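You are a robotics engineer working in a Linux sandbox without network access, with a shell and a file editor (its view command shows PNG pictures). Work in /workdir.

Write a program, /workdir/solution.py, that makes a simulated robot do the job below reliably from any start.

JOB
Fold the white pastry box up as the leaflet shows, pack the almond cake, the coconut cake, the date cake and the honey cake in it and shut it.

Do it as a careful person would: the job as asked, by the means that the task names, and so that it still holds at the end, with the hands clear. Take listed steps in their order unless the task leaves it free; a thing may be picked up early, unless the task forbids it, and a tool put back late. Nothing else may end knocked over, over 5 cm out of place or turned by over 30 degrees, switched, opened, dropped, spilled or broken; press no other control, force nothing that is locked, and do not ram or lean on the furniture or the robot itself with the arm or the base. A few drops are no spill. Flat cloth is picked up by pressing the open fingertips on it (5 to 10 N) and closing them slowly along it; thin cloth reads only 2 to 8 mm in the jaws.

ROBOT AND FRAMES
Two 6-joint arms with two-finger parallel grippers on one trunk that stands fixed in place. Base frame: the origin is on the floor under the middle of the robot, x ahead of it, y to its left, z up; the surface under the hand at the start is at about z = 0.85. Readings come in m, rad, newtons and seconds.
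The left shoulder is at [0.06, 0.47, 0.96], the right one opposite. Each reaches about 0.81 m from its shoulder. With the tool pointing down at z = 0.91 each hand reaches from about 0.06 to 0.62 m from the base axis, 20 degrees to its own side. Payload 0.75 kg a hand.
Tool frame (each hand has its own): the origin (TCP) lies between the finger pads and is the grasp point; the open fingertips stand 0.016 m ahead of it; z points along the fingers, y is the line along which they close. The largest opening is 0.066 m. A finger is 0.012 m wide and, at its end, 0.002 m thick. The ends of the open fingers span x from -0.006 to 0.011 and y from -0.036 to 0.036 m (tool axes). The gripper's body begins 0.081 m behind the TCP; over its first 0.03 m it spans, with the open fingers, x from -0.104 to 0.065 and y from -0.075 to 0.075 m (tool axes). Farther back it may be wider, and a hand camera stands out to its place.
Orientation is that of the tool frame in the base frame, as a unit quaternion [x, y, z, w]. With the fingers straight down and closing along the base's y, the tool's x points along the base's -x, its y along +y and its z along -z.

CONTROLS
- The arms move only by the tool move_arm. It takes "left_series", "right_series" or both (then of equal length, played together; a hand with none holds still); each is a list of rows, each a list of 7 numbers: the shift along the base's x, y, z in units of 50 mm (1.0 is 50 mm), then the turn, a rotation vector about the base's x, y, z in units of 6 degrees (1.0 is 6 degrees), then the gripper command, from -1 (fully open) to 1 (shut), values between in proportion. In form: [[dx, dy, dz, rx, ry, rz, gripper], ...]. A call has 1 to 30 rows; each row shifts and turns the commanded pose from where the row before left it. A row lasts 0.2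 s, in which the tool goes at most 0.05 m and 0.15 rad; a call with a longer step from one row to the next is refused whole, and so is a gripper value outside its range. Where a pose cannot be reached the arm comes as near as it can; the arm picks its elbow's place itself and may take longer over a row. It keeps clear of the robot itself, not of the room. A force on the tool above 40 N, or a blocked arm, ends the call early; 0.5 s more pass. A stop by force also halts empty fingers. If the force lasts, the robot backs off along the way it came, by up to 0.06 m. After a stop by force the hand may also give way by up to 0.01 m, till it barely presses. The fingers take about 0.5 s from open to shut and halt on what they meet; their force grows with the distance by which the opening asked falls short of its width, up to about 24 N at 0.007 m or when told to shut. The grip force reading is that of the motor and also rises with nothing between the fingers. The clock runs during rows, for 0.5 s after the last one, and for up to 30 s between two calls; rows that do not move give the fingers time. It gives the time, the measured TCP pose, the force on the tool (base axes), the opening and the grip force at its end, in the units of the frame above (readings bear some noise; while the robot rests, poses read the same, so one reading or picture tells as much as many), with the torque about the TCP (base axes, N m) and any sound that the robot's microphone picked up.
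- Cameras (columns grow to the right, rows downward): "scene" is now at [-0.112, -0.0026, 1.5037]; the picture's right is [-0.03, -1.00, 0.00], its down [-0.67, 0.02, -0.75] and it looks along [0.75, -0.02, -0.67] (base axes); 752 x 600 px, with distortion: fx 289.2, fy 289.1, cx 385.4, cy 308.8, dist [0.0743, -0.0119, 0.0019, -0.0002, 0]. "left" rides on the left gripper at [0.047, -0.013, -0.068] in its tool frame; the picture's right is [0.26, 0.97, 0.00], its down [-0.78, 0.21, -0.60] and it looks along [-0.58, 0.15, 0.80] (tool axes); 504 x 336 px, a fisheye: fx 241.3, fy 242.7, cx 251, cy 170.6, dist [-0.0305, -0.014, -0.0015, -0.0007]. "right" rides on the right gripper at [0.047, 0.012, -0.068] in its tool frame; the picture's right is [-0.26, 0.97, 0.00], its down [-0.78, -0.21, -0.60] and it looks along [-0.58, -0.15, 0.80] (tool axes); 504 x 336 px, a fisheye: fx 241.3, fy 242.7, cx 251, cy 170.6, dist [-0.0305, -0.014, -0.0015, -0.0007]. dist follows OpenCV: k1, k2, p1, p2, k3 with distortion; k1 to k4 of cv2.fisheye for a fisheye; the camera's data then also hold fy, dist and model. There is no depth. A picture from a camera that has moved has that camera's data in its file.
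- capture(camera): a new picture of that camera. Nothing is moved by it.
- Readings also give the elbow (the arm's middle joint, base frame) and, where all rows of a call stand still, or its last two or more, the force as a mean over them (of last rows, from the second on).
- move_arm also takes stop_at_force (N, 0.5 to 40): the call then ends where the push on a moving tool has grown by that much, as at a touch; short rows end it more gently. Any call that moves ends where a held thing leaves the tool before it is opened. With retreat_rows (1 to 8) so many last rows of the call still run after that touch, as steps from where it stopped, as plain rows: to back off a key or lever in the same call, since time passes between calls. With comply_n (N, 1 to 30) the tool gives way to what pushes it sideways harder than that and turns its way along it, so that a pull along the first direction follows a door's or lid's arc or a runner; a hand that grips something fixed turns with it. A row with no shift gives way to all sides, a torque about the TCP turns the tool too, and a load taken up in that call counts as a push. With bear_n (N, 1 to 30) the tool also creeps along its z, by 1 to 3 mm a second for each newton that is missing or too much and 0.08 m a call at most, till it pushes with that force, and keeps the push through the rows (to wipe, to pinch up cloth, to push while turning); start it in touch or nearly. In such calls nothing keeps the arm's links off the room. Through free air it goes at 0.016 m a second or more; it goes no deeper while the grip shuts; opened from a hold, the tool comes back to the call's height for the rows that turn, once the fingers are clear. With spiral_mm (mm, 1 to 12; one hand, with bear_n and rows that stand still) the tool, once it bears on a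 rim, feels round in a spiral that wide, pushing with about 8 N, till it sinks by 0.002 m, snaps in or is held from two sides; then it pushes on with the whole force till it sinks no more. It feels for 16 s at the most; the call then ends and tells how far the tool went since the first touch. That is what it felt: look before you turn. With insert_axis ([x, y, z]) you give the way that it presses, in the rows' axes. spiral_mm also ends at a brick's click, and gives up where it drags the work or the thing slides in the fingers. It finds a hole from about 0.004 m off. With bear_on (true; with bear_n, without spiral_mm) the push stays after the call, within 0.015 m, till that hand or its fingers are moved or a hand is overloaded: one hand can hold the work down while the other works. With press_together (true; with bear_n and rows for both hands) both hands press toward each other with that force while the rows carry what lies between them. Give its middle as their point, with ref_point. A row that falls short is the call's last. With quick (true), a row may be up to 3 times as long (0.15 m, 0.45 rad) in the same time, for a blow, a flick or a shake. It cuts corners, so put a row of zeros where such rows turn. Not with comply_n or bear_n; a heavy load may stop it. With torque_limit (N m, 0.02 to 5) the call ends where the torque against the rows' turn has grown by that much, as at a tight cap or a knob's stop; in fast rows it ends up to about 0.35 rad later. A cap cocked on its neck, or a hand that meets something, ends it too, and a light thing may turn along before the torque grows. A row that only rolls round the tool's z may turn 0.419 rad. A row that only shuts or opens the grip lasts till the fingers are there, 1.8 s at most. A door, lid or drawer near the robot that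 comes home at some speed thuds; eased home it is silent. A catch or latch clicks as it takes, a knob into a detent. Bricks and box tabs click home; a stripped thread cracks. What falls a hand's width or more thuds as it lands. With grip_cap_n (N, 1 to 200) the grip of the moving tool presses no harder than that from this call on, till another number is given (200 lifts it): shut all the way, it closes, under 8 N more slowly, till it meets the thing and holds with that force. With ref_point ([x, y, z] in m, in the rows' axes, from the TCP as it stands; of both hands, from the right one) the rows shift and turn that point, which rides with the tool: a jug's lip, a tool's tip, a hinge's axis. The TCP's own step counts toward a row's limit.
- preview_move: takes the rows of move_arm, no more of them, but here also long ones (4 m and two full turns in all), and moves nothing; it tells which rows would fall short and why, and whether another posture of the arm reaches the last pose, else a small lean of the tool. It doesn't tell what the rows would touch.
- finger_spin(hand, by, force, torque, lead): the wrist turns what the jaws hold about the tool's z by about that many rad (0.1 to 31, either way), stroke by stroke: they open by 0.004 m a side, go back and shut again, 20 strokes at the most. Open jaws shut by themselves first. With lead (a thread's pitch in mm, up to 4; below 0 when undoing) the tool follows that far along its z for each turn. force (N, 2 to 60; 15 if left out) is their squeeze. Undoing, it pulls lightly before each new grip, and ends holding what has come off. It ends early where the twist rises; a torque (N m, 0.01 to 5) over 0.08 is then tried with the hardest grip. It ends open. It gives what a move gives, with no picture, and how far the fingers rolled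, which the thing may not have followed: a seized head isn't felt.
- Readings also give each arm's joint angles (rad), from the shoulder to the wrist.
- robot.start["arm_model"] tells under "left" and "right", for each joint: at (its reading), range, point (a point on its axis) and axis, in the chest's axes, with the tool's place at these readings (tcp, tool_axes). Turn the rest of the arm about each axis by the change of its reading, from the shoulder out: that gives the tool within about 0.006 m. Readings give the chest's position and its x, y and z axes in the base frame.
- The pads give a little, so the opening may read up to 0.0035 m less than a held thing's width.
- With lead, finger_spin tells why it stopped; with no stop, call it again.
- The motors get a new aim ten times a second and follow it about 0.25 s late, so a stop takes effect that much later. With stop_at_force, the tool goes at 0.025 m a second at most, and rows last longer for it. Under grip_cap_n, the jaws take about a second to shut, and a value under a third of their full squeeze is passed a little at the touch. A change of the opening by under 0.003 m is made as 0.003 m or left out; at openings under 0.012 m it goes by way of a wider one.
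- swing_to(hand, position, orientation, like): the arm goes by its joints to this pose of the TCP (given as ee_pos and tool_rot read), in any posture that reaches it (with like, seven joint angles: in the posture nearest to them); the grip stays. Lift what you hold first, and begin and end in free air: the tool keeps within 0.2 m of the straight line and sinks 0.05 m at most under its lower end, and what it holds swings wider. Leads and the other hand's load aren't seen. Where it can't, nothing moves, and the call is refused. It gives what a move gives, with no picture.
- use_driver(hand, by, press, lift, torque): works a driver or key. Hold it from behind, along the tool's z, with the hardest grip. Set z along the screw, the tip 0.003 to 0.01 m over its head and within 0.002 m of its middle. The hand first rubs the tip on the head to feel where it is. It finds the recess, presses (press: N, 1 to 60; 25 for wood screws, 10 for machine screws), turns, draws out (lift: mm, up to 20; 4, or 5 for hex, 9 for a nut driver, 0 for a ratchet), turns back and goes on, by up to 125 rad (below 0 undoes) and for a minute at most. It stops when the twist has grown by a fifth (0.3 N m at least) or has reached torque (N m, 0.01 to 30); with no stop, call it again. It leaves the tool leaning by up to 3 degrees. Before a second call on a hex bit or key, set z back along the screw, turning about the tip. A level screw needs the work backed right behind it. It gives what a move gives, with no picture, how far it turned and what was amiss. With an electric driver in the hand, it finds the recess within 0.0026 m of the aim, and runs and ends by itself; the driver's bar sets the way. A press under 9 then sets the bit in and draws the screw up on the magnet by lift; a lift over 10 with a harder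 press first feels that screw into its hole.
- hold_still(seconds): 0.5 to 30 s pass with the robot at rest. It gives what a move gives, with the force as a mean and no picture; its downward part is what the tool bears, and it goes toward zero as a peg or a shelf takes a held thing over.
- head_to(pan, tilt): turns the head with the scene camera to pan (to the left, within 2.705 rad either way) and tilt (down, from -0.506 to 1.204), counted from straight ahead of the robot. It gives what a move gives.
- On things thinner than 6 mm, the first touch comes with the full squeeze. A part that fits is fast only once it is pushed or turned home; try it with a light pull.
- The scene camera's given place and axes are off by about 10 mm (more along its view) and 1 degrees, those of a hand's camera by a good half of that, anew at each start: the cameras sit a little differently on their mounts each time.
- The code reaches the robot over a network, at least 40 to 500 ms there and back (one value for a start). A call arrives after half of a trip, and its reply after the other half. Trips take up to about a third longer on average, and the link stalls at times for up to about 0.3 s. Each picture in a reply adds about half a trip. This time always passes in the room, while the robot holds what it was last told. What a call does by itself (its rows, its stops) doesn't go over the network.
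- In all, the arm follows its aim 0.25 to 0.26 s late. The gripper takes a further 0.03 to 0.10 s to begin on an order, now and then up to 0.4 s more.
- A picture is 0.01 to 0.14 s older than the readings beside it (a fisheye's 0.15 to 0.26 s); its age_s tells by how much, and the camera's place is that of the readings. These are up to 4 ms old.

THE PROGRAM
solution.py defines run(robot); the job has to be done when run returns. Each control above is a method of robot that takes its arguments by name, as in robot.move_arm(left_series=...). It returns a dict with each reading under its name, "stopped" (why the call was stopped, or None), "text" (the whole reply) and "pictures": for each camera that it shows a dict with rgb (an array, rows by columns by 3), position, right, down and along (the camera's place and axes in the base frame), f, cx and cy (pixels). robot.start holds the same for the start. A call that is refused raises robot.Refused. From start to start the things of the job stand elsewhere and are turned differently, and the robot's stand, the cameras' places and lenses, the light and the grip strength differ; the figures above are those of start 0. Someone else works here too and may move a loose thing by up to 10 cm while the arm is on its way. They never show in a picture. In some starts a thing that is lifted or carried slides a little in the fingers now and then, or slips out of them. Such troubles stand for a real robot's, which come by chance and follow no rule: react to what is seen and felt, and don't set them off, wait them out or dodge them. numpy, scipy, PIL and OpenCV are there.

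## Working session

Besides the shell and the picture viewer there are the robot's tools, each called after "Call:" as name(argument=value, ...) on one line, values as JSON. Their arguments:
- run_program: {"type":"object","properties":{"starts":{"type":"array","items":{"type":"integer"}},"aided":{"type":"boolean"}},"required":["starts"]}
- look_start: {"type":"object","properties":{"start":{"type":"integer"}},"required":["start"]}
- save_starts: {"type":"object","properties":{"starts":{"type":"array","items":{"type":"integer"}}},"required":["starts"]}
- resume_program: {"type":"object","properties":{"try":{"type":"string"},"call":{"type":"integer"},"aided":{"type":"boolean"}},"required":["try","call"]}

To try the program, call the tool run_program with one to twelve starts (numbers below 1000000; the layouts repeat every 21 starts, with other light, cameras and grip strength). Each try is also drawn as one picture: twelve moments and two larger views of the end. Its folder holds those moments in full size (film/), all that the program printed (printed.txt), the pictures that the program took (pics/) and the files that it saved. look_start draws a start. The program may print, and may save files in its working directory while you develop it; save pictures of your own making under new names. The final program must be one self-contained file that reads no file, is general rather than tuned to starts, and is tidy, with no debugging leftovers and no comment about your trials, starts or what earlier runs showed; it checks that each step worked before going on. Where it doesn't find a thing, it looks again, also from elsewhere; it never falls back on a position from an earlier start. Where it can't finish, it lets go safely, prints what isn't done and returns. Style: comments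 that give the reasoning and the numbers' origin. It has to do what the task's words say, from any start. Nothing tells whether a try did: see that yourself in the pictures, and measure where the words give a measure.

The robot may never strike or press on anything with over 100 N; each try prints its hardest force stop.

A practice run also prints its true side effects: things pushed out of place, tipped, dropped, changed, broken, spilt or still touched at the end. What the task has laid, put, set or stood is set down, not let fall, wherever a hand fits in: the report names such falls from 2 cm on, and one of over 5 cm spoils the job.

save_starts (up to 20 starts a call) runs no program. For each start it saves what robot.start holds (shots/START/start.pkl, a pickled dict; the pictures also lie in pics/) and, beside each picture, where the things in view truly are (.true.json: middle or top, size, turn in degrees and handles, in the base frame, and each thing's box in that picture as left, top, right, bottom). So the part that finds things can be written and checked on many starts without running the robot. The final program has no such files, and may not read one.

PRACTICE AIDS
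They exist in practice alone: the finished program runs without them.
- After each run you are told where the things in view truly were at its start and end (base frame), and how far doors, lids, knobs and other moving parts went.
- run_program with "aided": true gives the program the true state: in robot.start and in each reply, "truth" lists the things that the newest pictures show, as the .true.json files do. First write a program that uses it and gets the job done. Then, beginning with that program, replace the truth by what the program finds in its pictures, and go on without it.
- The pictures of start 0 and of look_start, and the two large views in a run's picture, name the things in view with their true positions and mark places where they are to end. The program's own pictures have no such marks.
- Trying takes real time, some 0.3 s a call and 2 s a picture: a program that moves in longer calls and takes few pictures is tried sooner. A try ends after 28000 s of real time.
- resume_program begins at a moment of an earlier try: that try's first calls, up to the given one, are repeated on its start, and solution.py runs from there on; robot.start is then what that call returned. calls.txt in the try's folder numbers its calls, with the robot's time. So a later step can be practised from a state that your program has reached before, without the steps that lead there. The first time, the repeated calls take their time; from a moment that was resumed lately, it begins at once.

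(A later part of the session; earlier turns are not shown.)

```bash
cd /workdir && wc -l dev/p[0-9]_*.py && cat dev/p9_job.py
```

```text
   175 dev/p1_geom.py
   247 dev/p2_box.py
   194 dev/p3_belief.py
   206 dev/p4_motion.py
   128 dev/p5_find.py
   294 dev/p6_bench.py
   284 dev/p7_tray.py
   266 dev/p8_lid.py
   160 dev/p9_job.py
  1954 total


# ---------------------------------------------------------------- the cakes, and the whole job

# A zigzag leaves room for the fingers before and behind each cake, and for the wings and the tuck.
SLOTS = np.array([(-0.043, -0.019), (-0.017, 0.03), (0.017, -0.019), (0.043, 0.03)])
CAKE_SEEN = 0.42    # a cake scores 0.45 to 0.9, the salver's glare and engraving under 0.35
GRIP_HEIGHT = 0.008    # the fingertips above a cake's foot, which clears the salver's rim


def clearance(box, start, end):
    """The gap between the shut box, standing square at `box`, and the salver on a straight way."""
    way = np.linspace(start, end, 20)
    return np.linalg.norm(np.maximum(np.abs(way - box) - (HALF_V, HALF_U) - CARD, 0), axis=1).min() - SALVER_R


class Job(Lid):
    """Packs the cakes and tidies up."""

    def __init__(self, robot):
        super().__init__(robot)
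        self.wanted = ["round"] * 3 + ["date"]    # almond, coconut and honey cake are round
        self.packed = np.zeros((0, 2))            # the cakes' places, in box axes

    def in_box_axes(self, places):
        B = self.belief.box()
        return (places - B[:2, 3]) @ B[:2, :2]

    def outside(self, places):
        return (np.abs(self.in_box_axes(places)) > (HALF_U, HALF_V)).any(-1)

    def distance_to_packed(self, spots):
        return np.linalg.norm(spots[..., None, :] - self.packed, axis=-1).min(-1, initial=1.0)

    def free_slot(self):
        """The next slot; if a fallen cake is in the way of all, the roomiest place."""
        free = SLOTS[self.distance_to_packed(SLOTS) > 0.048]
        spots = np.mgrid[-0.046:0.047:0.004, -0.022:0.027:0.004].reshape(2, -1).T
        return free[0] if len(free) else spots[self.distance_to_packed(spots).argmax()]

    def loose_cake(self):
        """A cake that is still to be packed, looked for on the salver and then all round it."""
        for shift, radius in (((0, 0), 0.1), ((0, 0), 0.19), ((0, 0.1), 0.15), ((0.08, -0.04), 0.15), ((-0.08, -0.04), 0.15)):
            place = self.salver + shift
            cake = find_cake(*self.view_table(place, 0.04 + radius), place, radius, self.wanted, self.outside)
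            if cake.score > CAKE_SEEN:
                return cake
        raise Trouble("a cake is not to be seen")

    def take_cake(self, cake, put):
        """Grip a cake so that it will stand level when the hand is turned as in `put`."""
        hands = self.hands
        spin = 0 if cake.yaw is None else wrap(2 * (cake.yaw - np.arctan2(put[1, 1], put[0, 1])) + np.pi) / 2

        def grip(place, spin):
            turned = turn(spin * Z) @ put[:3, :3]
            return pose(turned, np.r_[place, TABLE + 0.004 + GRIP_HEIGHT] - turned @ TIP)

        # A last look from the posture of the grip takes out the arm's errors, and shows if it was moved.
        above = up(grip(cake.place, 0), 0.09)
        hands.go(R, Step(above, OPEN), up(grip(cake.place, spin) @ pose(p=-0.05 * Z), 0.015), rest=2, free=True)
        photo = hands.photo(R)
        seen = find_cake(photo, self.belief.camera(R, photo.pic), cake.place, 0.018, [cake.kind])
        if seen.score > 0.75 * CAKE_SEEN:
            T = grip(seen.place, spin)
            hands.go(R, Step(up(T, 0.03), cake.width + 0.018), up(T, 0.012), T, rest=1)
            if hands.stray(R)[2] < 0.006:    # else a finger stands on the cake
                hands.go(R, Step(T, 0.0), rest=5, grip_cap_n=3.5)    # cake keeps a dent from 7 N on
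                if self.holds(cake):
                    return True
                hands.go(R, Step(T, OPEN), T)
            hands.go(R, up(T, 0.06))
        hands.go(R, above)
        return False

    def holds(self, cake):
        return cake.width - 0.014 < self.hands.opening(R) < cake.width + 0.008

    def put_cake(self, cake, put):
        """Carry the cake over the wall and stand it on the floor. Tells whether it stayed in the hand."""
        hands, T = self.hands, self.hands.aim(R)
        put = up(put, hands.stray(R)[2])
        for way in ([up(T, 0.02), up(T, 0.066), up(put, 0.068), up(put, 0.025)], [up(put, 0.008), put]):
            stopped = hands.go(R, *way, rest=1, carrying=True)
            if stopped:    # give the slow jaws time to show whether it is gone
                hands.go(R, hands.tool(R), rest=6)
            if not self.holds(cake):
                break
            if stopped:
                hands.go(R, way[-1], rest=1)
            hands.trim(R)
        held = self.holds(cake)
        hands.go(R, Step(hands.aim(R), max(hands.opening(R) + 0.011, cake.width + 0.005)), rest=1)
        hands.go(R, up(hands.aim(R), 0.02), self.risen(R, 0.085), up(put, 0.08))
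        hands.untrim(R)
        return held

    def fell_in(self, cake):
        """Where in the box a cake that slipped has come to lie, or None."""
        def allowed(places):
            return ~self.outside(places) & (self.distance_to_packed(self.in_box_axes(places)) > 0.025)

        middle = self.belief.box()[:2, 3]
        found = find_cake(*self.view_table(middle, 0.15), middle, 0.1, [cake.kind], allowed)
        return self.in_box_axes(found.place) if found.score > CAKE_SEEN else None

    def pack(self):
        hands = self.hands
        box = np.array([self.packing_x(), self.y])
        while box[1] < 0.13 and clearance(box, self.salver, self.salver - self.slid) < 0:
            box[1] += 0.005    # leave room for the salver to go back
        self.place(*box)
        hands.go(L, self.risen(L, 0.1), Step(self.at((-0.19, -0.06, 0.12), tilted(20, 5)), OPEN), rest=2, free=True)
        self.see_salver()
        for _ in range(10):
            cake = self.loose_cake()
            self.belief.doubt(0.002, 1, 1)
            self.look(L)
            slot = self.free_slot()
            put = hands.arm[R].leaned(self.at((*slot, CARD + GRIP_HEIGHT), tilted(-27, 0), -Y))
            if not self.take_cake(cake, put):
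                continue
            place = slot if self.put_cake(cake, put) else self.fell_in(cake)
            if place is not None:
                self.packed = np.vstack([self.packed, place])
                self.wanted.remove(cake.kind)
            if not self.wanted:
                hands.go(R, Step(self.at((0.1, -0.05, 0.11), tilted(-25, 10)), 0.0), grip_cap_n=200)
                return
        raise Trouble("a cake does not stay in the fingers")

    def return_salver(self):
        """Undo the slide that made room, as far as the box allows."""
        if np.linalg.norm(self.slid) > 0.02:
            goal = self.see_salver() - self.slid
            while clearance(self.belief.box()[:2, 3], self.salver, goal) < 0.004 and goal[1] > self.salver[1]:
                goal[1] -= 0.003
            self.slide_salver(goal)

    def let_go(self):
        """Ease off, open the jaws and take both hands up and away."""
        hands = self.hands
        hands.move({h: [Step(hands.tool(h), min(OPEN, hands.opening(h) + 0.012)), hands.tool(h), up(hands.tool(h), 0.05),
                        self.risen(h, 0.2)] for h in HANDS}, grip_cap_n=200)


def run(robot):
    job = Job(robot)
    steps = [("find the box and the salver", job.survey), ("make room on the table", job.make_room),
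             ("fold the tray", job.fold_tray), ("fold the lid", job.fold_lid), ("pack the cakes", job.pack),
             ("shut the box", job.shut), ("slide the salver back", job.return_salver), ("take the hands away", job.let_go)]
    for k, (_, step) in enumerate(steps):
        try:
            step()
        except (Trouble, robot.Refused) as reason:
            print(f"Stopped: {reason}. Not done: {'; '.join(name for name, _ in steps[k:])}.")
            with contextlib.suppress(Trouble, robot.Refused):
                job.let_go()
            return
    print("The box is folded, packed and shut.")
```

```bash
cd /workdir && cat dev/p4_motion.py dev/p5_find.py
```

```text
# ---------------------------------------------------------------- moving the hands

OPEN = 0.066 * JAW
REACH = 0.58    # shoulder to wrist. The arm is straight at 0.606; near that it cannot feel force.


class Trouble(Exception):
    """A step cannot be done or did not work."""


def hand_at(tip, z, y):
    """The tool pose with the fingertips' middle at `tip`, fingers along z, closing along about y."""
    z = unit(z)
    x = unit(np.cross(y, z))
    R = np.array([x, np.cross(z, x), z]).T
    return pose(R, np.asarray(tip, float) - R @ TIP)


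def difference(A, B):
    """The shift and turn that lead from pose B to pose A."""
    return np.r_[A[:3, 3] - B[:3, 3], rotvec(A[:3, :3] @ B[:3, :3].T)]


class Step:
    """A true pose of the tool, the jaws' opening, and the force to press with there."""

    def __init__(self, T, gap=None, push=(0, 0, 0)):
        self.T, self.gap, self.push = T, gap, np.array(push, float)


class Arm:
    """Turns true poses into rows, with a lead that makes up for sag and friction."""

    def __init__(self, h, belief):
        self.h, self.belief, self.chain = h, belief, belief.chain[h]
        self.gap, self.way, self.bias = OPEN, np.zeros(6), np.zeros(3)
        self.rebase(1, 0.002)

    def rebase(self, share, doubt):
        """Take the pose that the robot commands as the measured one plus a share of the sag."""
        q = self.belief.q[self.h]
        self.sent = self.chain.forward(q + share * self.chain.sag(q))[0]
        self.doubt, self.last = doubt, None

    def leaned(self, T):
        """The pose, leant about the line between the fingertips as far as the arm's reach asks."""
        rest, points, _ = self.chain.zero
        wrist = apply(inverse(rest), points[4])
        if np.linalg.norm(apply(T, wrist) - points[1]) <= REACH + 1e-4:
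            return T
        # It rolls on the fingertips' corner, which lies 4.8 mm from their middle.
        leans = [T @ about(TIP - side * 0.0048 * X, Y, side * angle) for angle in np.arange(1, 50) * DEG for side in (1, -1)]
        reaches = np.array([np.linalg.norm(apply(lean, wrist) - points[1]) for lean in leans])
        if reaches.min() > 0.598:
            raise Trouble(f"the {self.h} hand does not reach {np.round(T[:3, 3], 2)}")
        return leans[np.argmax(reaches <= max(REACH, reaches.min() + 0.001))]

    def line(self, goals, stride, swing):
        """Steps on straight lines through the goals, one for each row."""
        steps, last = [], self.last or Step(self.belief.tool(self.h), self.gap)
        for goal in goals:
            goal = goal if isinstance(goal, Step) else Step(goal)
            goal = Step(self.leaned(goal.T), last.gap if goal.gap is None else goal.gap, goal.push)
            d = difference(goal.T, last.T)
            n = max(1, int(np.ceil(max(np.linalg.norm(d[:3]) / stride, np.linalg.norm(d[3:]) / swing) - 1e-6)))
            steps += [Step(blend(last.T, goal.T, t), goal.gap, last.push + t * (goal.push - last.push))
                      for t in np.arange(1, n + 1) / n]
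            last = goal
        return steps

    def joints(self, steps):
        """True joint angles along the steps, followed on from the present posture."""
        q, out = self.belief.q[self.h] + self.belief.error(self.h), []
        for step in steps:
            q, left = self.chain.solve(step.T, q)
            if left > 0.002:
                raise Trouble(f"the {self.h} hand does not reach {np.round(step.T[:3, 3], 2)}")
            out.append(q)
        return out

    def rows(self, steps, joints):
        """The rows for the steps, and the step that each row belongs to."""
        rows, owners, error = [], [], self.belief.error(self.h)
        reached = self.belief.q[self.h] if self.last is None else self.wanted
        for k, (step, q) in enumerate(zip(steps, joints)):
            q = q - error
            q = q + self.chain.forward(q)[1][:3].T @ step.push / STIFFNESS
            self.way = np.clip(self.way + (q - reached) / (0.1 * DEG), -1, 1)
            reached = q
            goal = pose(p=self.bias) @ self.chain.forward(q + self.chain.sag(q) + FRICTION * self.way)[0]
            d = difference(goal, self.sent)
            n = int(max(np.linalg.norm(d[:3]) / 0.049, np.linalg.norm(d[3:]) / 0.147)) + 1
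            rows += [np.r_[d[:3] / 0.05 / n, d[3:] / (6 * DEG) / n, max(-1, 1 - 2 * step.gap / OPEN)].tolist()] * n
            owners += [k] * n
            self.sent = goal
        self.last, self.wanted, self.gap = steps[-1], reached, steps[-1].gap
        return rows, owners

    def learn(self):
        """In free air, what the hand misses by beyond its scatter of 1 mm is an error in `sent`."""
        miss = difference(self.chain.forward(self.belief.q[self.h])[0], self.chain.forward(self.wanted)[0])
        variance = self.doubt**2 + 0.0004**2
        gain = variance / (variance + 0.001**2)
        self.sent = pose(turn(gain * miss[3:]) @ self.sent[:3, :3], self.sent[:3, 3] + gain * miss[:3])
        self.doubt = np.sqrt((1 - gain) * variance)


class Hands:
    """Moves the hands to true poses (as the belief has them) and takes the pictures."""

    def __init__(self, robot):
        self.robot = robot
        self.belief = Belief(robot.start)
        self.note(robot.start)
        self.settled, self.clicks, self.holding = True, 0, {}
        self.arm = {h: Arm(h, self.belief) for h in HANDS}

    def note(self, reply):
        self.reply = reply
        for h in HANDS:
            self.belief.read(h, read_pose(reply, h), np.array(reply[h + "_joint angles"])[[0, 1, 3, 4, 5, 6]])
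        return reply

    def tool(self, h):
        return self.belief.tool(h)

    def tip(self, h):
        return apply(self.tool(h), TIP)

    def aim(self, h):
        return self.tool(h) if self.arm[h].last is None else self.arm[h].last.T

    def stray(self, h):
        """How far the fingertips are from where they were last aimed."""
        return self.tip(h) - apply(self.aim(h), TIP)

    def force(self, h):
        return np.array(self.reply.get(h + "_mean force", self.reply[h + "_ft_force"]))

    def opening(self, h):
        return self.reply[h + "_opening"] * JAW

    def trim(self, h, axes=(1, 1, 0)):
        """Under load the hand strays from its aim: lead the next rows by most of that."""
        self.arm[h].bias = self.arm[h].bias - 0.8 * np.array(axes) * self.stray(h)

    def untrim(self, h):
        self.arm[h].bias = np.zeros(3)

    def photo(self, name):
        if not self.settled:    # a picture is up to 0.26 s old, and the arm follows 0.25 s late
            self.note(self.robot.hold_still(seconds=0.5))
            self.settled = True
        pic = self.robot.capture(camera=name)["pictures"][name]
        if name in HANDS:    # the hand may have crept since its last reading
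            self.belief.read(name, given_pose(pic) @ inverse(self.belief.given_mount[name]), self.belief.q[name])
        return Photo(pic)

    def move(self, goals, stride=0.038, swing=0.12, rest=0, free=False, carrying=False, **options):
        """Go through the goals ({hand: poses or steps}); `free` says that the hands end in free air.
        Gives the reason of a stop, or None."""
        for h in goals:
            self.holding.pop(h, None)
        steps = {h: self.arm[h].line(goals[h], stride, swing) for h in goals}
        for _ in range(3):
            for h, hold in self.holding.items():
                if self.arm[h].last is None or not np.allclose(self.arm[h].last.push, hold.push):
                    steps[h] = self.arm[h].line([hold], stride, swing)
            stopped, steps = self.play(steps, rest, options)
            holders = [h for h in self.holding if stopped and h + " hand" in stopped]
            for h in holders:
                self.holding[h].push *= 0.8
            # Card that bends away between the jaws is taken for a dropped thing. That, and a
            # holding hand's overload, are no reason to leave the working hand halfway.
            if not (holders or stopped and "left the tool" in stopped and not carrying):
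                break
        self.settled = rest >= 2 and not stopped
        for h in goals:
            if free and not stopped:
                self.arm[h].learn()
        return stopped

    def play(self, steps, rest, options):
        """Send the steps. Gives the reason of a stop and the steps that it left undone."""
        joints = {h: self.arm[h].joints(steps[h]) for h in steps}
        series, owners = {}, {}
        for h in steps:
            series[h], owners[h] = self.arm[h].rows(steps[h], joints[h])
        n = max(map(len, series.values())) + rest
        for h in series:
            series[h] += [[0.0] * 6 + series[h][-1][6:]] * (n - len(series[h]))
        for i in range(0, n, 30):
            reply = self.note(self.robot.move_arm(**{h + "_series": series[h][i:i + 30] for h in series}, **options))
            self.clicks += str(reply.get("heard")).count("click")
            if reply["stopped"]:
                row = re.search(r"row (\d+)", reply["stopped"])
                row = i + int(row[1]) - 1 if row else i
                for h in HANDS:
                    self.arm[h].rebase(0.7, 0.006)    # a stop sets the command anew
                return reply["stopped"], {h: steps[h][owners[h][min(row, len(owners[h]) - 1)]:] for h in steps}
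        return None, {}

    def go(self, h, *goals, **options):
        return self.move({h: goals}, **options)


# ---------------------------------------------------------------- finding things anywhere on the table

SALVER_R, SALVER_H = 0.093, 0.006
CAKE_TOP, CAKE_FOOT = 0.02, 0.008    # the cakes' shoulders and lower edges, above the table


def on_plane(eye, points, height):
    """Where the rays from the eye through the points meet a level plane."""
    return (eye + (points - eye) * ((height - eye[2]) / (points[:, 2] - eye[2]))[:, None])[:, :2]


def circle(radius, n):
    around = np.linspace(0, 2 * np.pi, n, endpoint=False)
    outward = np.c_[np.cos(around), np.sin(around)]
    return radius * outward, outward


class Plan:
    """The edges in a picture, laid onto a level plane, so that outlines can be slid over them.

    An edge's direction is kept as a doubled angle: the salver shines, so it and the white
    things may be lighter or darker than what lies next to them."""

    def __init__(self, photo, camera, height, middle=(0.45, 0.03), half=(0.42, 0.62), cell=0.004):
        self.cell = cell
        self.xs, self.ys = (np.arange(m - h, m + h, cell) for m, h in zip(middle, half))
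        self.rgb, clear = (plan_view(photo.pic, camera, pose(p=height * Z), self.xs, self.ys, image)
                           for image in (cv2.GaussianBlur(photo.pic["rgb"], (0, 0), 0.7), 1 - photo.blind))
        self.light = cv2.GaussianBlur(np.log(self.rgb.astype(np.float32) + 20), (0, 0), 0.8)
        dy, dx = np.gradient(self.light, axis=(0, 1))
        doubled = np.dstack([(dx * dx - dy * dy).mean(2), 2 * (dx * dy).mean(2)])
        # Faint edges count nearly as much as strong ones: white card lies on a pale table.
        self.clear = clear > 0.9
        self.edges = doubled / (np.linalg.norm(doubled, axis=2, keepdims=True) + 0.025**2) * self.clear[..., None]

    def slide(self, points, normals):
        """For each place, how well an outline around it lies on edges (1 at best)."""
        cells = np.rint(points / self.cell).astype(int)
        low, high = np.minimum(cells.min(0), 0), np.maximum(cells.max(0), 0)
        shape = np.zeros((*(high - low + 1)[::-1], 2), np.float32)
        nx, ny = normals.T
        np.add.at(shape, tuple((cells - low).T[::-1]), np.c_[nx * nx - ny * ny, 2 * nx * ny] / len(points))
        padded = np.pad(self.edges, ((-low[1], high[1]), (-low[0], high[0]), (0, 0)))
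        return cv2.GaussianBlur(cv2.matchTemplate(padded, shape, cv2.TM_CCORR), (0, 0), 0.7)

    def best(self, score):
        j, i = np.unravel_index(score.argmax(), score.shape)
        return score[j, i], self.xs[i], self.ys[j]


def find_box(photo, camera, angles, near, yaws):
    """Score, x, y and yaw of the box with these flap angles. `near` only sets the perspective."""
    plan, eye, found = Plan(photo, camera, TABLE + CARD), camera[:3, 3], []
    poses, cut = panel_poses(angles), MARK_KIND == CUT
    T = np.array([poses[name] for name in NAMES])[MARK_PANEL[cut]]
    points = np.einsum("nij,nj->ni", T[:, :3, :3], MARK_PLACE[cut]) + T[:, :3, 3]
    further = points + 0.002 * np.einsum("nij,nj->ni", T[:, :3, :3], np.cross(Z, MARK_OUT[cut]))
    for yaw in yaws:
        B = pose(turn(yaw * Z), (*near, TABLE))
        seen = ~hidden(poses, apply(inverse(B), eye), points, MARK_PANEL[cut])
        a, b = (on_plane(eye, apply(B, p[seen]), TABLE + CARD) for p in (points, further))
        found.append((*plan.best(plan.slide(a - near, unit(b - a)[:, ::-1] * (1, -1))), yaw))
    return max(found)


def find_salver(photo, camera, near=(0.45, 0.03), half=(0.42, 0.62)):
    plan = Plan(Photo(photo.pic, 0.25), camera, TABLE + SALVER_H, near, half, 0.003)
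    score, x, y = plan.best(plan.slide(*circle(SALVER_R, 150)))
    return score, np.array([x, y])


class Cake:
    """A cake as one picture shows it. `yaw` is that of the date cake's long axis, else None."""

    def __init__(self, score, place, yaw):
        self.score, self.place, self.yaw = score, place, yaw
        self.kind, self.width = ("round", 0.046) if yaw is None else ("date", 0.036)

    def outline(self):
        if self.yaw is None:
            return circle(0.022, 48)
        corners = np.array([(0.027, 0), (0, 0.018), (-0.027, 0), (0, -0.018)]) @ turn(self.yaw * Z)[:2, :2].T
        sides = np.roll(corners, -1, 0) - corners
        return (np.vstack([corners + t * sides for t in np.linspace(0.1, 0.9, 12)]),
                np.tile(unit(sides)[:, ::-1] * (1, -1), (12, 1)))

    def best(self, plan, eye, allowed, low):
        """The cake of this shape that fits best, with its outline at height `low` toward the eye."""
        points, normals = self.outline()
        height = np.where(normals @ (self.place - eye[:2]) < 0, low, CAKE_TOP)
        seen = on_plane(eye, np.c_[self.place + points, TABLE + height], TABLE + CAKE_TOP)
        score, *place = plan.best(plan.slide(seen - self.place, normals) * allowed)
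        return Cake(score, np.array(place), self.yaw)


def find_cake(photo, camera, near, radius, kinds, allowed=None):
    """The likeliest cake of these kinds ("round", "date") within `radius` of a place.
    `allowed` tells for an array of places where it may be."""
    plan = Plan(Photo(photo.pic, 0.2), camera, TABLE + CAKE_TOP, near, (radius + 0.04,) * 2, 0.002)
    eye, places = camera[:3, 3], np.dstack(np.meshgrid(plan.xs, plan.ys))
    free = (np.linalg.norm(places - near, axis=2) < radius) & (allowed(places) if allowed else True)
    # By the light, the date cake's flat top stands out or its whole body.
    shapes = [(None, CAKE_FOOT)] * ("round" in kinds)
    shapes += [(yaw * DEG, low) for yaw in range(0, 180, 5) for low in (CAKE_FOOT, CAKE_TOP)] * ("date" in kinds)
    for _ in range(2):    # the second time in the perspective of the cake's own place
        # Of so many rhombs one always fits a little, so they are given a handicap.
        cake = max((Cake(0, near, yaw).best(plan, eye, free, low) for yaw, low in shapes),
                   key=lambda c: c.score - 0.07 * (c.kind == "date"))
        near, free = cake.place, free & (np.linalg.norm(places - cake.place, axis=2) < 0.012)
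    # The domed cakes are widest 14 mm above the table; the date cake's top is at 22 mm.
    place, height = (cake.place, 0.014) if cake.kind == "round" else (cake.best(plan, eye, free, CAKE_TOP).place, 0.022)
    return Cake(cake.score, on_plane(eye, np.r_[place, TABLE + CAKE_TOP][None], TABLE + height)[0], cake.yaw)


def find_table_edge(photo, camera):
    """Score, x at y = 0 and slope of the table's near edge, where its top turns to its darker face."""
    plan = Plan(photo, camera, TABLE, (0.25, 0.1), (0.12, 0.35), 0.002)
    rise = np.clip(10 * np.gradient(plan.light.mean(2), axis=1), 0, 1)
    rows, found = np.arange(len(plan.ys))[:, None], []
    for slope in np.arange(-0.14, 0.14, 0.005):
        columns = np.arange(len(plan.xs)) + (slope * plan.ys / plan.cell)[:, None]
        score = map_coordinates(rise, np.broadcast_arrays(rows, columns), order=1).mean(0)
        found.append((score.max(), slope, score))
    most, slope, score = max(found, key=lambda f: f[0])
    top = np.flatnonzero((score > 0.6 * most) & (score >= np.roll(score, 1)) & (score >= np.roll(score, -1)))[-1]
    return score[top], plan.xs[top], slope
```

```bash
cd /workdir && cat dev/p1_geom.py | sed -n 1,175p; cat dev/dbg.py; cat dev/w2.py dev/w3.py dev/mk.sh
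```

```text
import contextlib
import re
from operator import itemgetter

import cv2
import numpy as np
from scipy.ndimage import gaussian_filter1d, map_coordinates
from scipy.spatial.transform import Rotation

DEG = np.pi / 180
X, Y, Z = np.eye(3)
HANDS = ("left", "right")
TABLE = 0.85


# ---------------------------------------------------------------- rigid motions

def unit(v):
    v = np.asarray(v, float)
    return v / np.linalg.norm(v, axis=-1, keepdims=True)


def turn(rotvec):
    return cv2.Rodrigues(np.asarray(rotvec, float))[0]


def rotvec(R):
    return Rotation.from_matrix(R).as_rotvec()


def pose(R=np.eye(3), p=(0, 0, 0)):
    T = np.eye(4)
    T[:3, :3], T[:3, 3] = R, p
    return T


def inverse(T):
    return pose(T[:3, :3].T, -T[:3, :3].T @ T[:3, 3])


def apply(T, points):
    return np.asarray(points, float) @ T[:3, :3].T + T[:3, 3]


def about(point, axis, angle):
    R = turn(np.asarray(axis, float) * angle)
    return pose(R, point - R @ point)


def nudge(six):
    return pose(turn(six[3:6]), six[:3])


def blend(A, B, t):
    R = turn(t * rotvec(B[:3, :3] @ A[:3, :3].T)) @ A[:3, :3]
    return pose(R, (1 - t) * A[:3, 3] + t * B[:3, 3])


def wrap(a):
    return (a + np.pi) % (2 * np.pi) - np.pi


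# ---------------------------------------------------------------- the arm's joints

# Measured over free moves, to 1 mm at the tool: each joint's lag from friction, and its sag for
# the level reach of upper arm (per m), forearm (per m) and hand (per unit of its axis).
FRICTION = np.array([0.33, 0.49, 0.47, 0.16, 0.12, 0.29]) * DEG
SAG = np.array([[0, 0, 0], [2.7, 2.1, 0.26], [0, 1.8, 0], [0, 0, 0.53], [0, 0, 0.42], [0, 0, 0]]) * DEG
STIFFNESS = np.array([80, 400, 350, 80, 80, 15.0])    # N m per rad, roughly


class Chain:
    """The six joints of one arm, from robot.start["arm_model"] (its third entry is a dummy)."""

    def __init__(self, model, chest):
        real = [0, 1, 3, 4, 5, 6]
        self.at = np.array(model["at"])[real]
        self.range = np.array(model["range"])[real]
        self.point = np.array(model["point"])[real] + chest
        self.axis = unit(np.array(model["axis"])[real])
        axes = Rotation.from_matrix(np.array(model["tool_axes"]).T).as_matrix()
        self.tool = pose(axes, np.array(model["tcp"]) + chest)
        self.zero = self.links(np.zeros(6))

    def links(self, q):
        """The tool's pose, and a point on each joint's axis and that axis."""
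        T, points, axes = np.eye(4), [], []
        for point, axis, angle in zip(self.point, self.axis, q - self.at):
            points.append(apply(T, point))
            axes.append(T[:3, :3] @ axis)
            T = T @ about(point, axis, angle)
        return T @ self.tool, np.array(points), np.array(axes)

    def forward(self, q):
        """The tool's pose, and its shift and turn for each joint's radian."""
        T, points, axes = self.links(q)
        return T, np.vstack([np.cross(axes, T[:3, 3] - points).T, axes.T])

    def sag(self, q):
        """By how much each joint hangs behind its command under the arm's weight."""
        T, points, axes = self.links(q)
        levers = np.array([points[2] - points[1], points[4] - points[2], T[:3, 2]])
        return (SAG * np.cross(axes[:, None], levers)[..., 2]).sum(1)

    def solve(self, T, q):
        """Joint angles near q for the pose T, and the distance that is left (m)."""
        for _ in range(40):
            now, J = self.forward(q)
            miss = np.r_[T[:3, 3] - now[:3, 3], 0.2 * rotvec(T[:3, :3] @ now[:3, :3].T)]
            if np.linalg.norm(miss) < 2e-5:
                break
            J[3:] *= 0.2
            step = np.linalg.solve(J.T @ J + 1e-5 * np.eye(6), J.T @ miss)
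            q = np.clip(q + step * min(1, 0.4 / np.abs(step).max()), *self.range.T)
        return q, np.linalg.norm(miss)

    def postures(self, T):
        """The joint angles for a pose with the wrist bent down and up; none beyond the arm's reach."""
        rest, points, axes = self.zero
        side, shoulder = axes[0, 2], points[1]
        R = T[:3, :3] @ rest[:3, :3].T
        x, y, z = T[:3, 3] - R @ (rest[:3, 3] - points[4]) - shoulder
        upper, fore = points[2] - shoulder, points[4] - points[2]
        a, b, c = np.linalg.norm(upper), np.linalg.norm(fore), np.linalg.norm([x, y, z])
        if not 0.1 < c < a + b:
            return []
        rise = np.arctan2(np.hypot(x, y), z)
        lean = rise - np.arccos((a * a + c * c - b * b) / (2 * a * c)) - np.arctan2(upper[0], upper[2])
        pitch = rise + np.arccos((b * b + c * c - a * a) / (2 * b * c)) - np.arctan2(fore[0], fore[2])
        heading = np.arctan2(y, x)
        W = turn(-pitch * Y) @ turn(-heading * Z) @ R
        return [np.array([side * heading, lean, pitch - lean, side * np.arctan2(s * W[1, 2], s * W[0, 2]),
                          s * np.arccos(np.clip(W[2, 2], -1, 1)), side * np.arctan2(s * W[2, 1], -s * W[2, 0])])
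                for s in (1, -1)]


# ---------------------------------------------------------------- cameras

def given_pose(pic):
    R = Rotation.from_matrix(np.array([pic["right"], pic["down"], pic["along"]]).T).as_matrix()
    return pose(R, pic["position"])


def project(pic, camera, points):
    """Pixels of base-frame points, for a camera that stands at the pose `camera`."""
    x, y, z = apply(inverse(camera), np.atleast_2d(points)).T
    k = pic["dist"]
    if pic["model"] == "fisheye":
        r = np.hypot(x, y) + 1e-12
        a = np.minimum(np.arctan2(r, z), 1.6)
        scale = a * (1 + k[0] * a**2 + k[1] * a**4 + k[2] * a**6 + k[3] * a**8) / r
        x, y = x * scale, y * scale
    else:
        x, y = x / np.maximum(z, 1e-3), y / np.maximum(z, 1e-3)
        r2 = x * x + y * y
        capped = np.minimum(r2, 4.0)
        scale = 1 + k[0] * capped + k[1] * capped**2 + k[4] * capped**3
        x, y = (x * scale + 2 * k[2] * x * y + k[3] * (r2 + 2 * x * x),
                y * scale + k[2] * (r2 + 2 * y * y) + 2 * k[3] * x * y)
    return np.c_[pic["f"] * x + pic["cx"], pic["fy"] * y + pic["cy"]]


def rays(pic, camera, pixels):
    K = np.array([[pic["f"], 0, pic["cx"]], [0, pic["fy"], pic["cy"]], [0, 0, 1.0]])
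    undo = cv2.fisheye.undistortPoints if pic["model"] == "fisheye" else cv2.undistortPoints
    flat = undo(np.asarray(pixels, float).reshape(-1, 1, 2), K, np.array(pic["dist"], float))[:, 0]
    return unit(np.c_[flat, np.ones(len(flat))] @ camera[:3, :3].T)


def plan_view(pic, camera, frame, us, vs, image=None):
    """The picture as it lies on the x-y plane of `frame`: columns at us, rows at vs."""
    u, v = np.meshgrid(us, vs)
    px = project(pic, camera, apply(frame, np.c_[u.ravel(), v.ravel(), np.zeros(u.size)]))
    px = px.astype(np.float32).reshape(u.shape + (2,))
    return cv2.remap(pic["rgb"] if image is None else image, px[..., 0], px[..., 1], cv2.INTER_LINEAR)


import pickle, os, sys, time
LOG = []
OUT = open('out.txt', 'w')
FAKE = os.getcwd() == "/tmp"
ALIAS = {"front wall": "front", "wall top": "top", "inner wall": "inner", "back wall": "back", "lid flap": "tuck", "left lid wing": "left wing", "right lid wing": "right wing"}
def things(reply):
    return {ALIAS.get(n, n): t for t in reply.get("truth", []) for n in [t["name"].replace("white pastry box ", "")]}
def short(n): return ''.join(w[0] for w in n.split()) if ' ' in n else n[:2]
SHOWN = {}
def brief(reply):
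    t = things(reply); b = t.get("white pastry box"); now = {}
    if b: now["box"] = f"{round(b['centre'][0] * 1000)},{round(b['centre'][1] * 1000)},{b['yaw']:.0f}" + (f"/t{b['tilt']}" if b['tilt'] else "")
    for n, v in sorted(t.items()):
        if "now" in v: now[short(n)] = f"{v['now']:.0f}".replace("-0", "0")
        elif "cake" in n or "salver" in n: now[n[:3]] = ",".join(str(round(c * 1000)) for c in v["centre"]) + (f"/t{v['tilt']}" if v.get('tilt', 0) > 4 else "")
    s = " ".join(f"{k}={v}" for k, v in now.items() if SHOWN.get(k, "0") != v); SHOWN.update(now)
    return s
class Spy:
    def __init__(self, robot):
        self.robot, self.start, self.n, self.Refused = robot, robot.start, 0, robot.Refused
    def __getattr__(self, name):
        def call(**kw):
            r = getattr(self.robot, name)(**kw)
            self.n += 1
            LOG.append((self.n, name, kw, {k: v for k, v in r.items() if k != "pictures"}))
            return r
        return call
def vec(v, n=0): return ",".join(f"{x:.{n}f}".replace("-0", "0") if abs(x) < 0.5 * 10**-n else f"{x:.{n}f}" for x in v)
def note(*a): print(*a, file=OUT, flush=True)
def caller():
    f = sys._getframe(2); names = []
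    while f and f.f_code.co_name not in ("work", "run", "stage"):
        if f.f_code.co_name not in ("go", "move", "play", "_look", "_play", "<listcomp>"): names.append(f"{f.f_code.co_name}:{f.f_lineno}" if not names else f.f_code.co_name)
        f = f.f_back
    return names[0] if names else "?"
def flatten(o):
    if type(o).__module__ not in ("builtins", "numpy") and type(o).__name__ in globals() and hasattr(o, "__dict__"):
        return ("OBJ", type(o).__name__, {k: flatten(v) for k, v in o.__dict__.items() if k != "robot"})
    if type(o) is dict: return {k: flatten(v) for k, v in o.items() if k != "pictures"}
    if type(o) is list: return [flatten(v) for v in o]
    return o
def inflate(o):
    if type(o) is tuple and len(o) == 3 and isinstance(o[0], str) and o[0] == "OBJ":
        c = globals()[o[1]]; x = c.__new__(c); x.__dict__.update({k: inflate(v) for k, v in o[2].items()}); return x
    if type(o) is dict: return {k: inflate(v) for k, v in o.items()}
    if type(o) is list: return [inflate(v) for v in o]
    return o
def save(job, name):
    n = job.hands.robot.n
    pickle.dump((n, flatten(job)), open(f"at_{n}_{name}.pkl", "wb")); note(f"== {name} call {n}")
def restore(robot, path, cls):
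    n, job = pickle.load(open(path, "rb"))
    job = inflate(job); job.__class__ = cls; H = job.hands; H.robot = robot; robot.n = n; job.belief = H.belief
    if not hasattr(job.belief, 'loose'): job.belief.loose = np.ones(len(FLAPS), bool)
    for h in HANDS: H.arm[h].belief, H.arm[h].chain = H.belief, H.belief.chain[h]
    if FAKE: robot.robot.cmd = {h: H.arm[h].sent for h in HANDS}
    return job
def start_number():
    return int(os.environ.get("START") or os.getcwd().split("start")[-1].split("_")[0])

_real_play = Hands.play
def _play(self, steps, rest, options):
    if FAKE:
        tr = {h: [Step(self.aim(h), self.arm[h].gap)] + steps.get(h, []) for h in HANDS}
        n = max(map(len, tr.values())); pick = lambda h, i: tr[h][min(i, len(tr[h]) - 1)]
        d, i = min((clear.between(pick("left", i).T, pick("left", i).gap, pick("right", i).T, pick("right", i).gap), i) for i in range(1, n))
        if d[0] < 0.02: print(f"call {self.robot.n + 1} {caller()}: row {i}/{n - 1} hands {d[0] * 1000:.0f} mm L {d[1]} R {d[2]}")
        for h in steps:
            m = max(np.arccos(min(1, -s.T[2, 2])) / DEG for s in steps[h]); LEANS[caller().split(":")[0], h] = max(m, LEANS.get((caller().split(":")[0], h), 0))
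    aims = {h: steps[h][-1].T for h in steps}
    out = _real_play(self, steps, rest, options)
    B = inverse(self.belief.box()); s = f"[{self.robot.n} {self.reply['time']:.0f}s] {caller()}"
    for h in steps:
        tip = apply(B, self.tip(h))
        s += f" {h[0].upper()} {vec(tip * 1000)} off {vec((tip - apply(B @ aims[h], TIP)) * 1000)} F {vec(B[:3, :3] @ self.force(h))} op {self.opening(h) * 1000:.1f}"
    note(s, "|", brief(self.reply), self.reply.get("heard") or "", ("STOP " + out[0][8:75]) if out[0] else "")
    return out
Hands.play = _play
LEANS = {}
if FAKE:
    sys.path.insert(0, "/workdir/dev"); import clear

CHEAT = False
_real_see = Belief.see
def _see(self, name, photo, guesses=({},)):
    if FAKE:
        self.assume_angles(guesses[0]); self.P[self.BOX, self.BOX] = np.eye(3) * 1e-6
        return 0.9
    n = LOG[-1][0] if LOG else 0; before = (self.x.copy(), self.P.copy()); t0 = time.process_time()
    pickle.dump((flatten(self), name, guesses, LOG[-1][3].get("truth") if LOG else None), open(f"see_{n}.pkl", "wb"))
    share = _real_see(self, name, photo, guesses)
    t = things(LOG[-1][3]) if LOG else {}; b = t.get("white pastry box"); s = ""
    if b: s = "err " + vec(np.r_[(self.x[self.BOX][:2] - b["centre"][:2]) * 1000, wrap(self.x[self.BOX][2] - b["yaw"] * DEG) / DEG])
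    else: s = "box " + vec(self.x[self.BOX] * (1000, 1000, 1 / DEG))
    for f in FLAPS:
        e = self.angle(f) / DEG
        if f in t:
            if abs(e - t[f]["now"]) > 3: s += f" {short(f)} {e:.0f}/{t[f]['now']:.0f}"
            if CHEAT and share >= SEEN and abs(e - t[f]["now"]) > (25 if f in ("top", "inner") else 14): self.assume_angles({f: (t[f]["now"], 3)}); s += "!!"
        elif not t and any(f in g for g in guesses): s += f" {short(f)} {e:.0f}"
    note(f"  ({n}) see {name} {share:.2f} {time.process_time() - t0:.1f}s {s}")
    return share
Belief.see = _see

def stage(cls, *names):
    for name in names:
        def wrapped(self, *a, _f=getattr(cls, name), _n=name, **k):
            if not FAKE: save(self, "_".join([_n] + [x for x in a if isinstance(x, str)]))
            return _f(self, *a, **k)
        setattr(cls, name, wrapped)
if FAKE:
    _real_opening = Hands.opening
    def _opening(self, h):
        f = sys._getframe(1).f_code.co_name
        if f == "fold_ear": return 0.006
        if f in ("take_wall", "crease_front", "raise_lid", "bend_tuck"): return 0.002
        if f == "holds": return 0.04
        return _real_opening(self, h)
    Hands.opening = _opening
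    fit_mount = lambda photo, mount, *a: mount
    _real_salver = find_salver
    def find_salver(photo, camera, *a):
        job = sys._getframe(1).f_locals["self"]
        return (0.9, job.salver) if hasattr(job, "salver") else _real_salver(photo, camera)
    def find_cake(photo, camera, near, radius, kinds, allowed=None):
        job = sys._getframe(1).f_locals["self"]
        if radius < 0.03: return Cake(0.9, near, None)
        yaw = float(os.environ.get("YAW", 37 * start_number())); a = (yaw + 90 * len(kinds)) * DEG
        return Cake(0.9, job.salver + 0.059 * np.array([np.cos(a), np.sin(a)]), None if len(kinds) > 1 else yaw * DEG)
    Lid.view_shut = lambda self, f=Lid.view_shut: 0 * f(self)
    _real_press = Tray.press_tabs
    def _press(self, a): _real_press(self, a); self.hands.clicks = 2
    Tray.press_tabs = _press
if not FAKE:
    _find_cake, _find_salver = find_cake, find_salver
    def nearest(place, word):
        c = [(np.linalg.norm(place - t["centre"][:2]), n, t) for n, t in (things(LOG[-1][3]) if LOG else {}).items() if n.endswith(word)]
        if not c: return vec(place * 1000)
        _, n, t = min(c, key=lambda v: v[0]); return f"{n[:4]} err {vec((place - t['centre'][:2]) * 1000)}" + (f" yaw {t['yaw']}" if n[:4] == "date" else "")
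    def find_cake(photo, camera, *a):
        c = _find_cake(photo, camera, *a); pickle.dump((camera, a[:3]), open(f"cake_{LOG[-1][0]}.pkl", "wb"))
        note(f"  ({LOG[-1][0]}) cake {c.score:.2f} {'' if c.yaw is None else round(c.yaw / DEG)} {nearest(c.place, ' cake')}"); return c
    def find_salver(photo, camera, *a):
        s, p = _find_salver(photo, camera, *a); note(f"  salver {s:.2f} {nearest(p, 'salver')}"); return s, p
    _view_shut = Lid.view_shut
    def view_shut(self):
        a = _view_shut(self); note(f"  ajar {a:.1f}"); return a
    Lid.view_shut = view_shut
def run(robot):
    robot = Spy(robot)
    try: work(robot)
    except Trouble as e:
        note("TROUBLE", e); print("TROUBLE", e, caller() if FAKE else "")
        if FAKE: raise
    finally:
        pickle.dump(LOG, open("log.pkl", "wb"))
        if FAKE and os.environ.get("LEANS"): print({f"{k[0]} {k[1][0]}": round(v) for k, v in LEANS.items() if v > 38})

stage(Job, "raise_side", "fold_ears", "crease_front", "roll_front", "fold_lid", "fold_wing", "raise_lid", "bend_tuck", "pack", "shut", "return_salver")
def work(robot):
    job = Job(robot)
    try:
        job.survey(); note("salver", vec(job.salver * 1000), "edge", round(job.edge * 1000), "y", round(job.y * 1000))
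        job.make_room(); job.fold_tray(); job.fold_lid(); job.pack(); job.shut(); job.return_salver(); note("DONE"); print("DONE")
    finally:
        job.let_go(); job.hands.photo("scene")
import glob
stage(Job, "pack", "shut", "return_salver")
def work(robot):
    job = restore(robot, glob.glob(f"/workdir/runs/045_start{start_number()}/at_*_shut.pkl")[0], Job)
    job.belief.lock({"front": 89.5, "top": 86.5, "inner": 93, **{f"{h} {flap}": 89.7 for h in HANDS for flap in ("side", "front ear", "back ear")}})
    try:
        job.shut(); job.return_salver(); note("DONE"); print("DONE")
    finally:
        job.let_go(); job.hands.photo("scene")
#!/bin/bash
cd /workdir; cat dev/p[0-9]_*.py dev/dbg.py "$@" > solution.py; python3 -m py_compile solution.py; date
```

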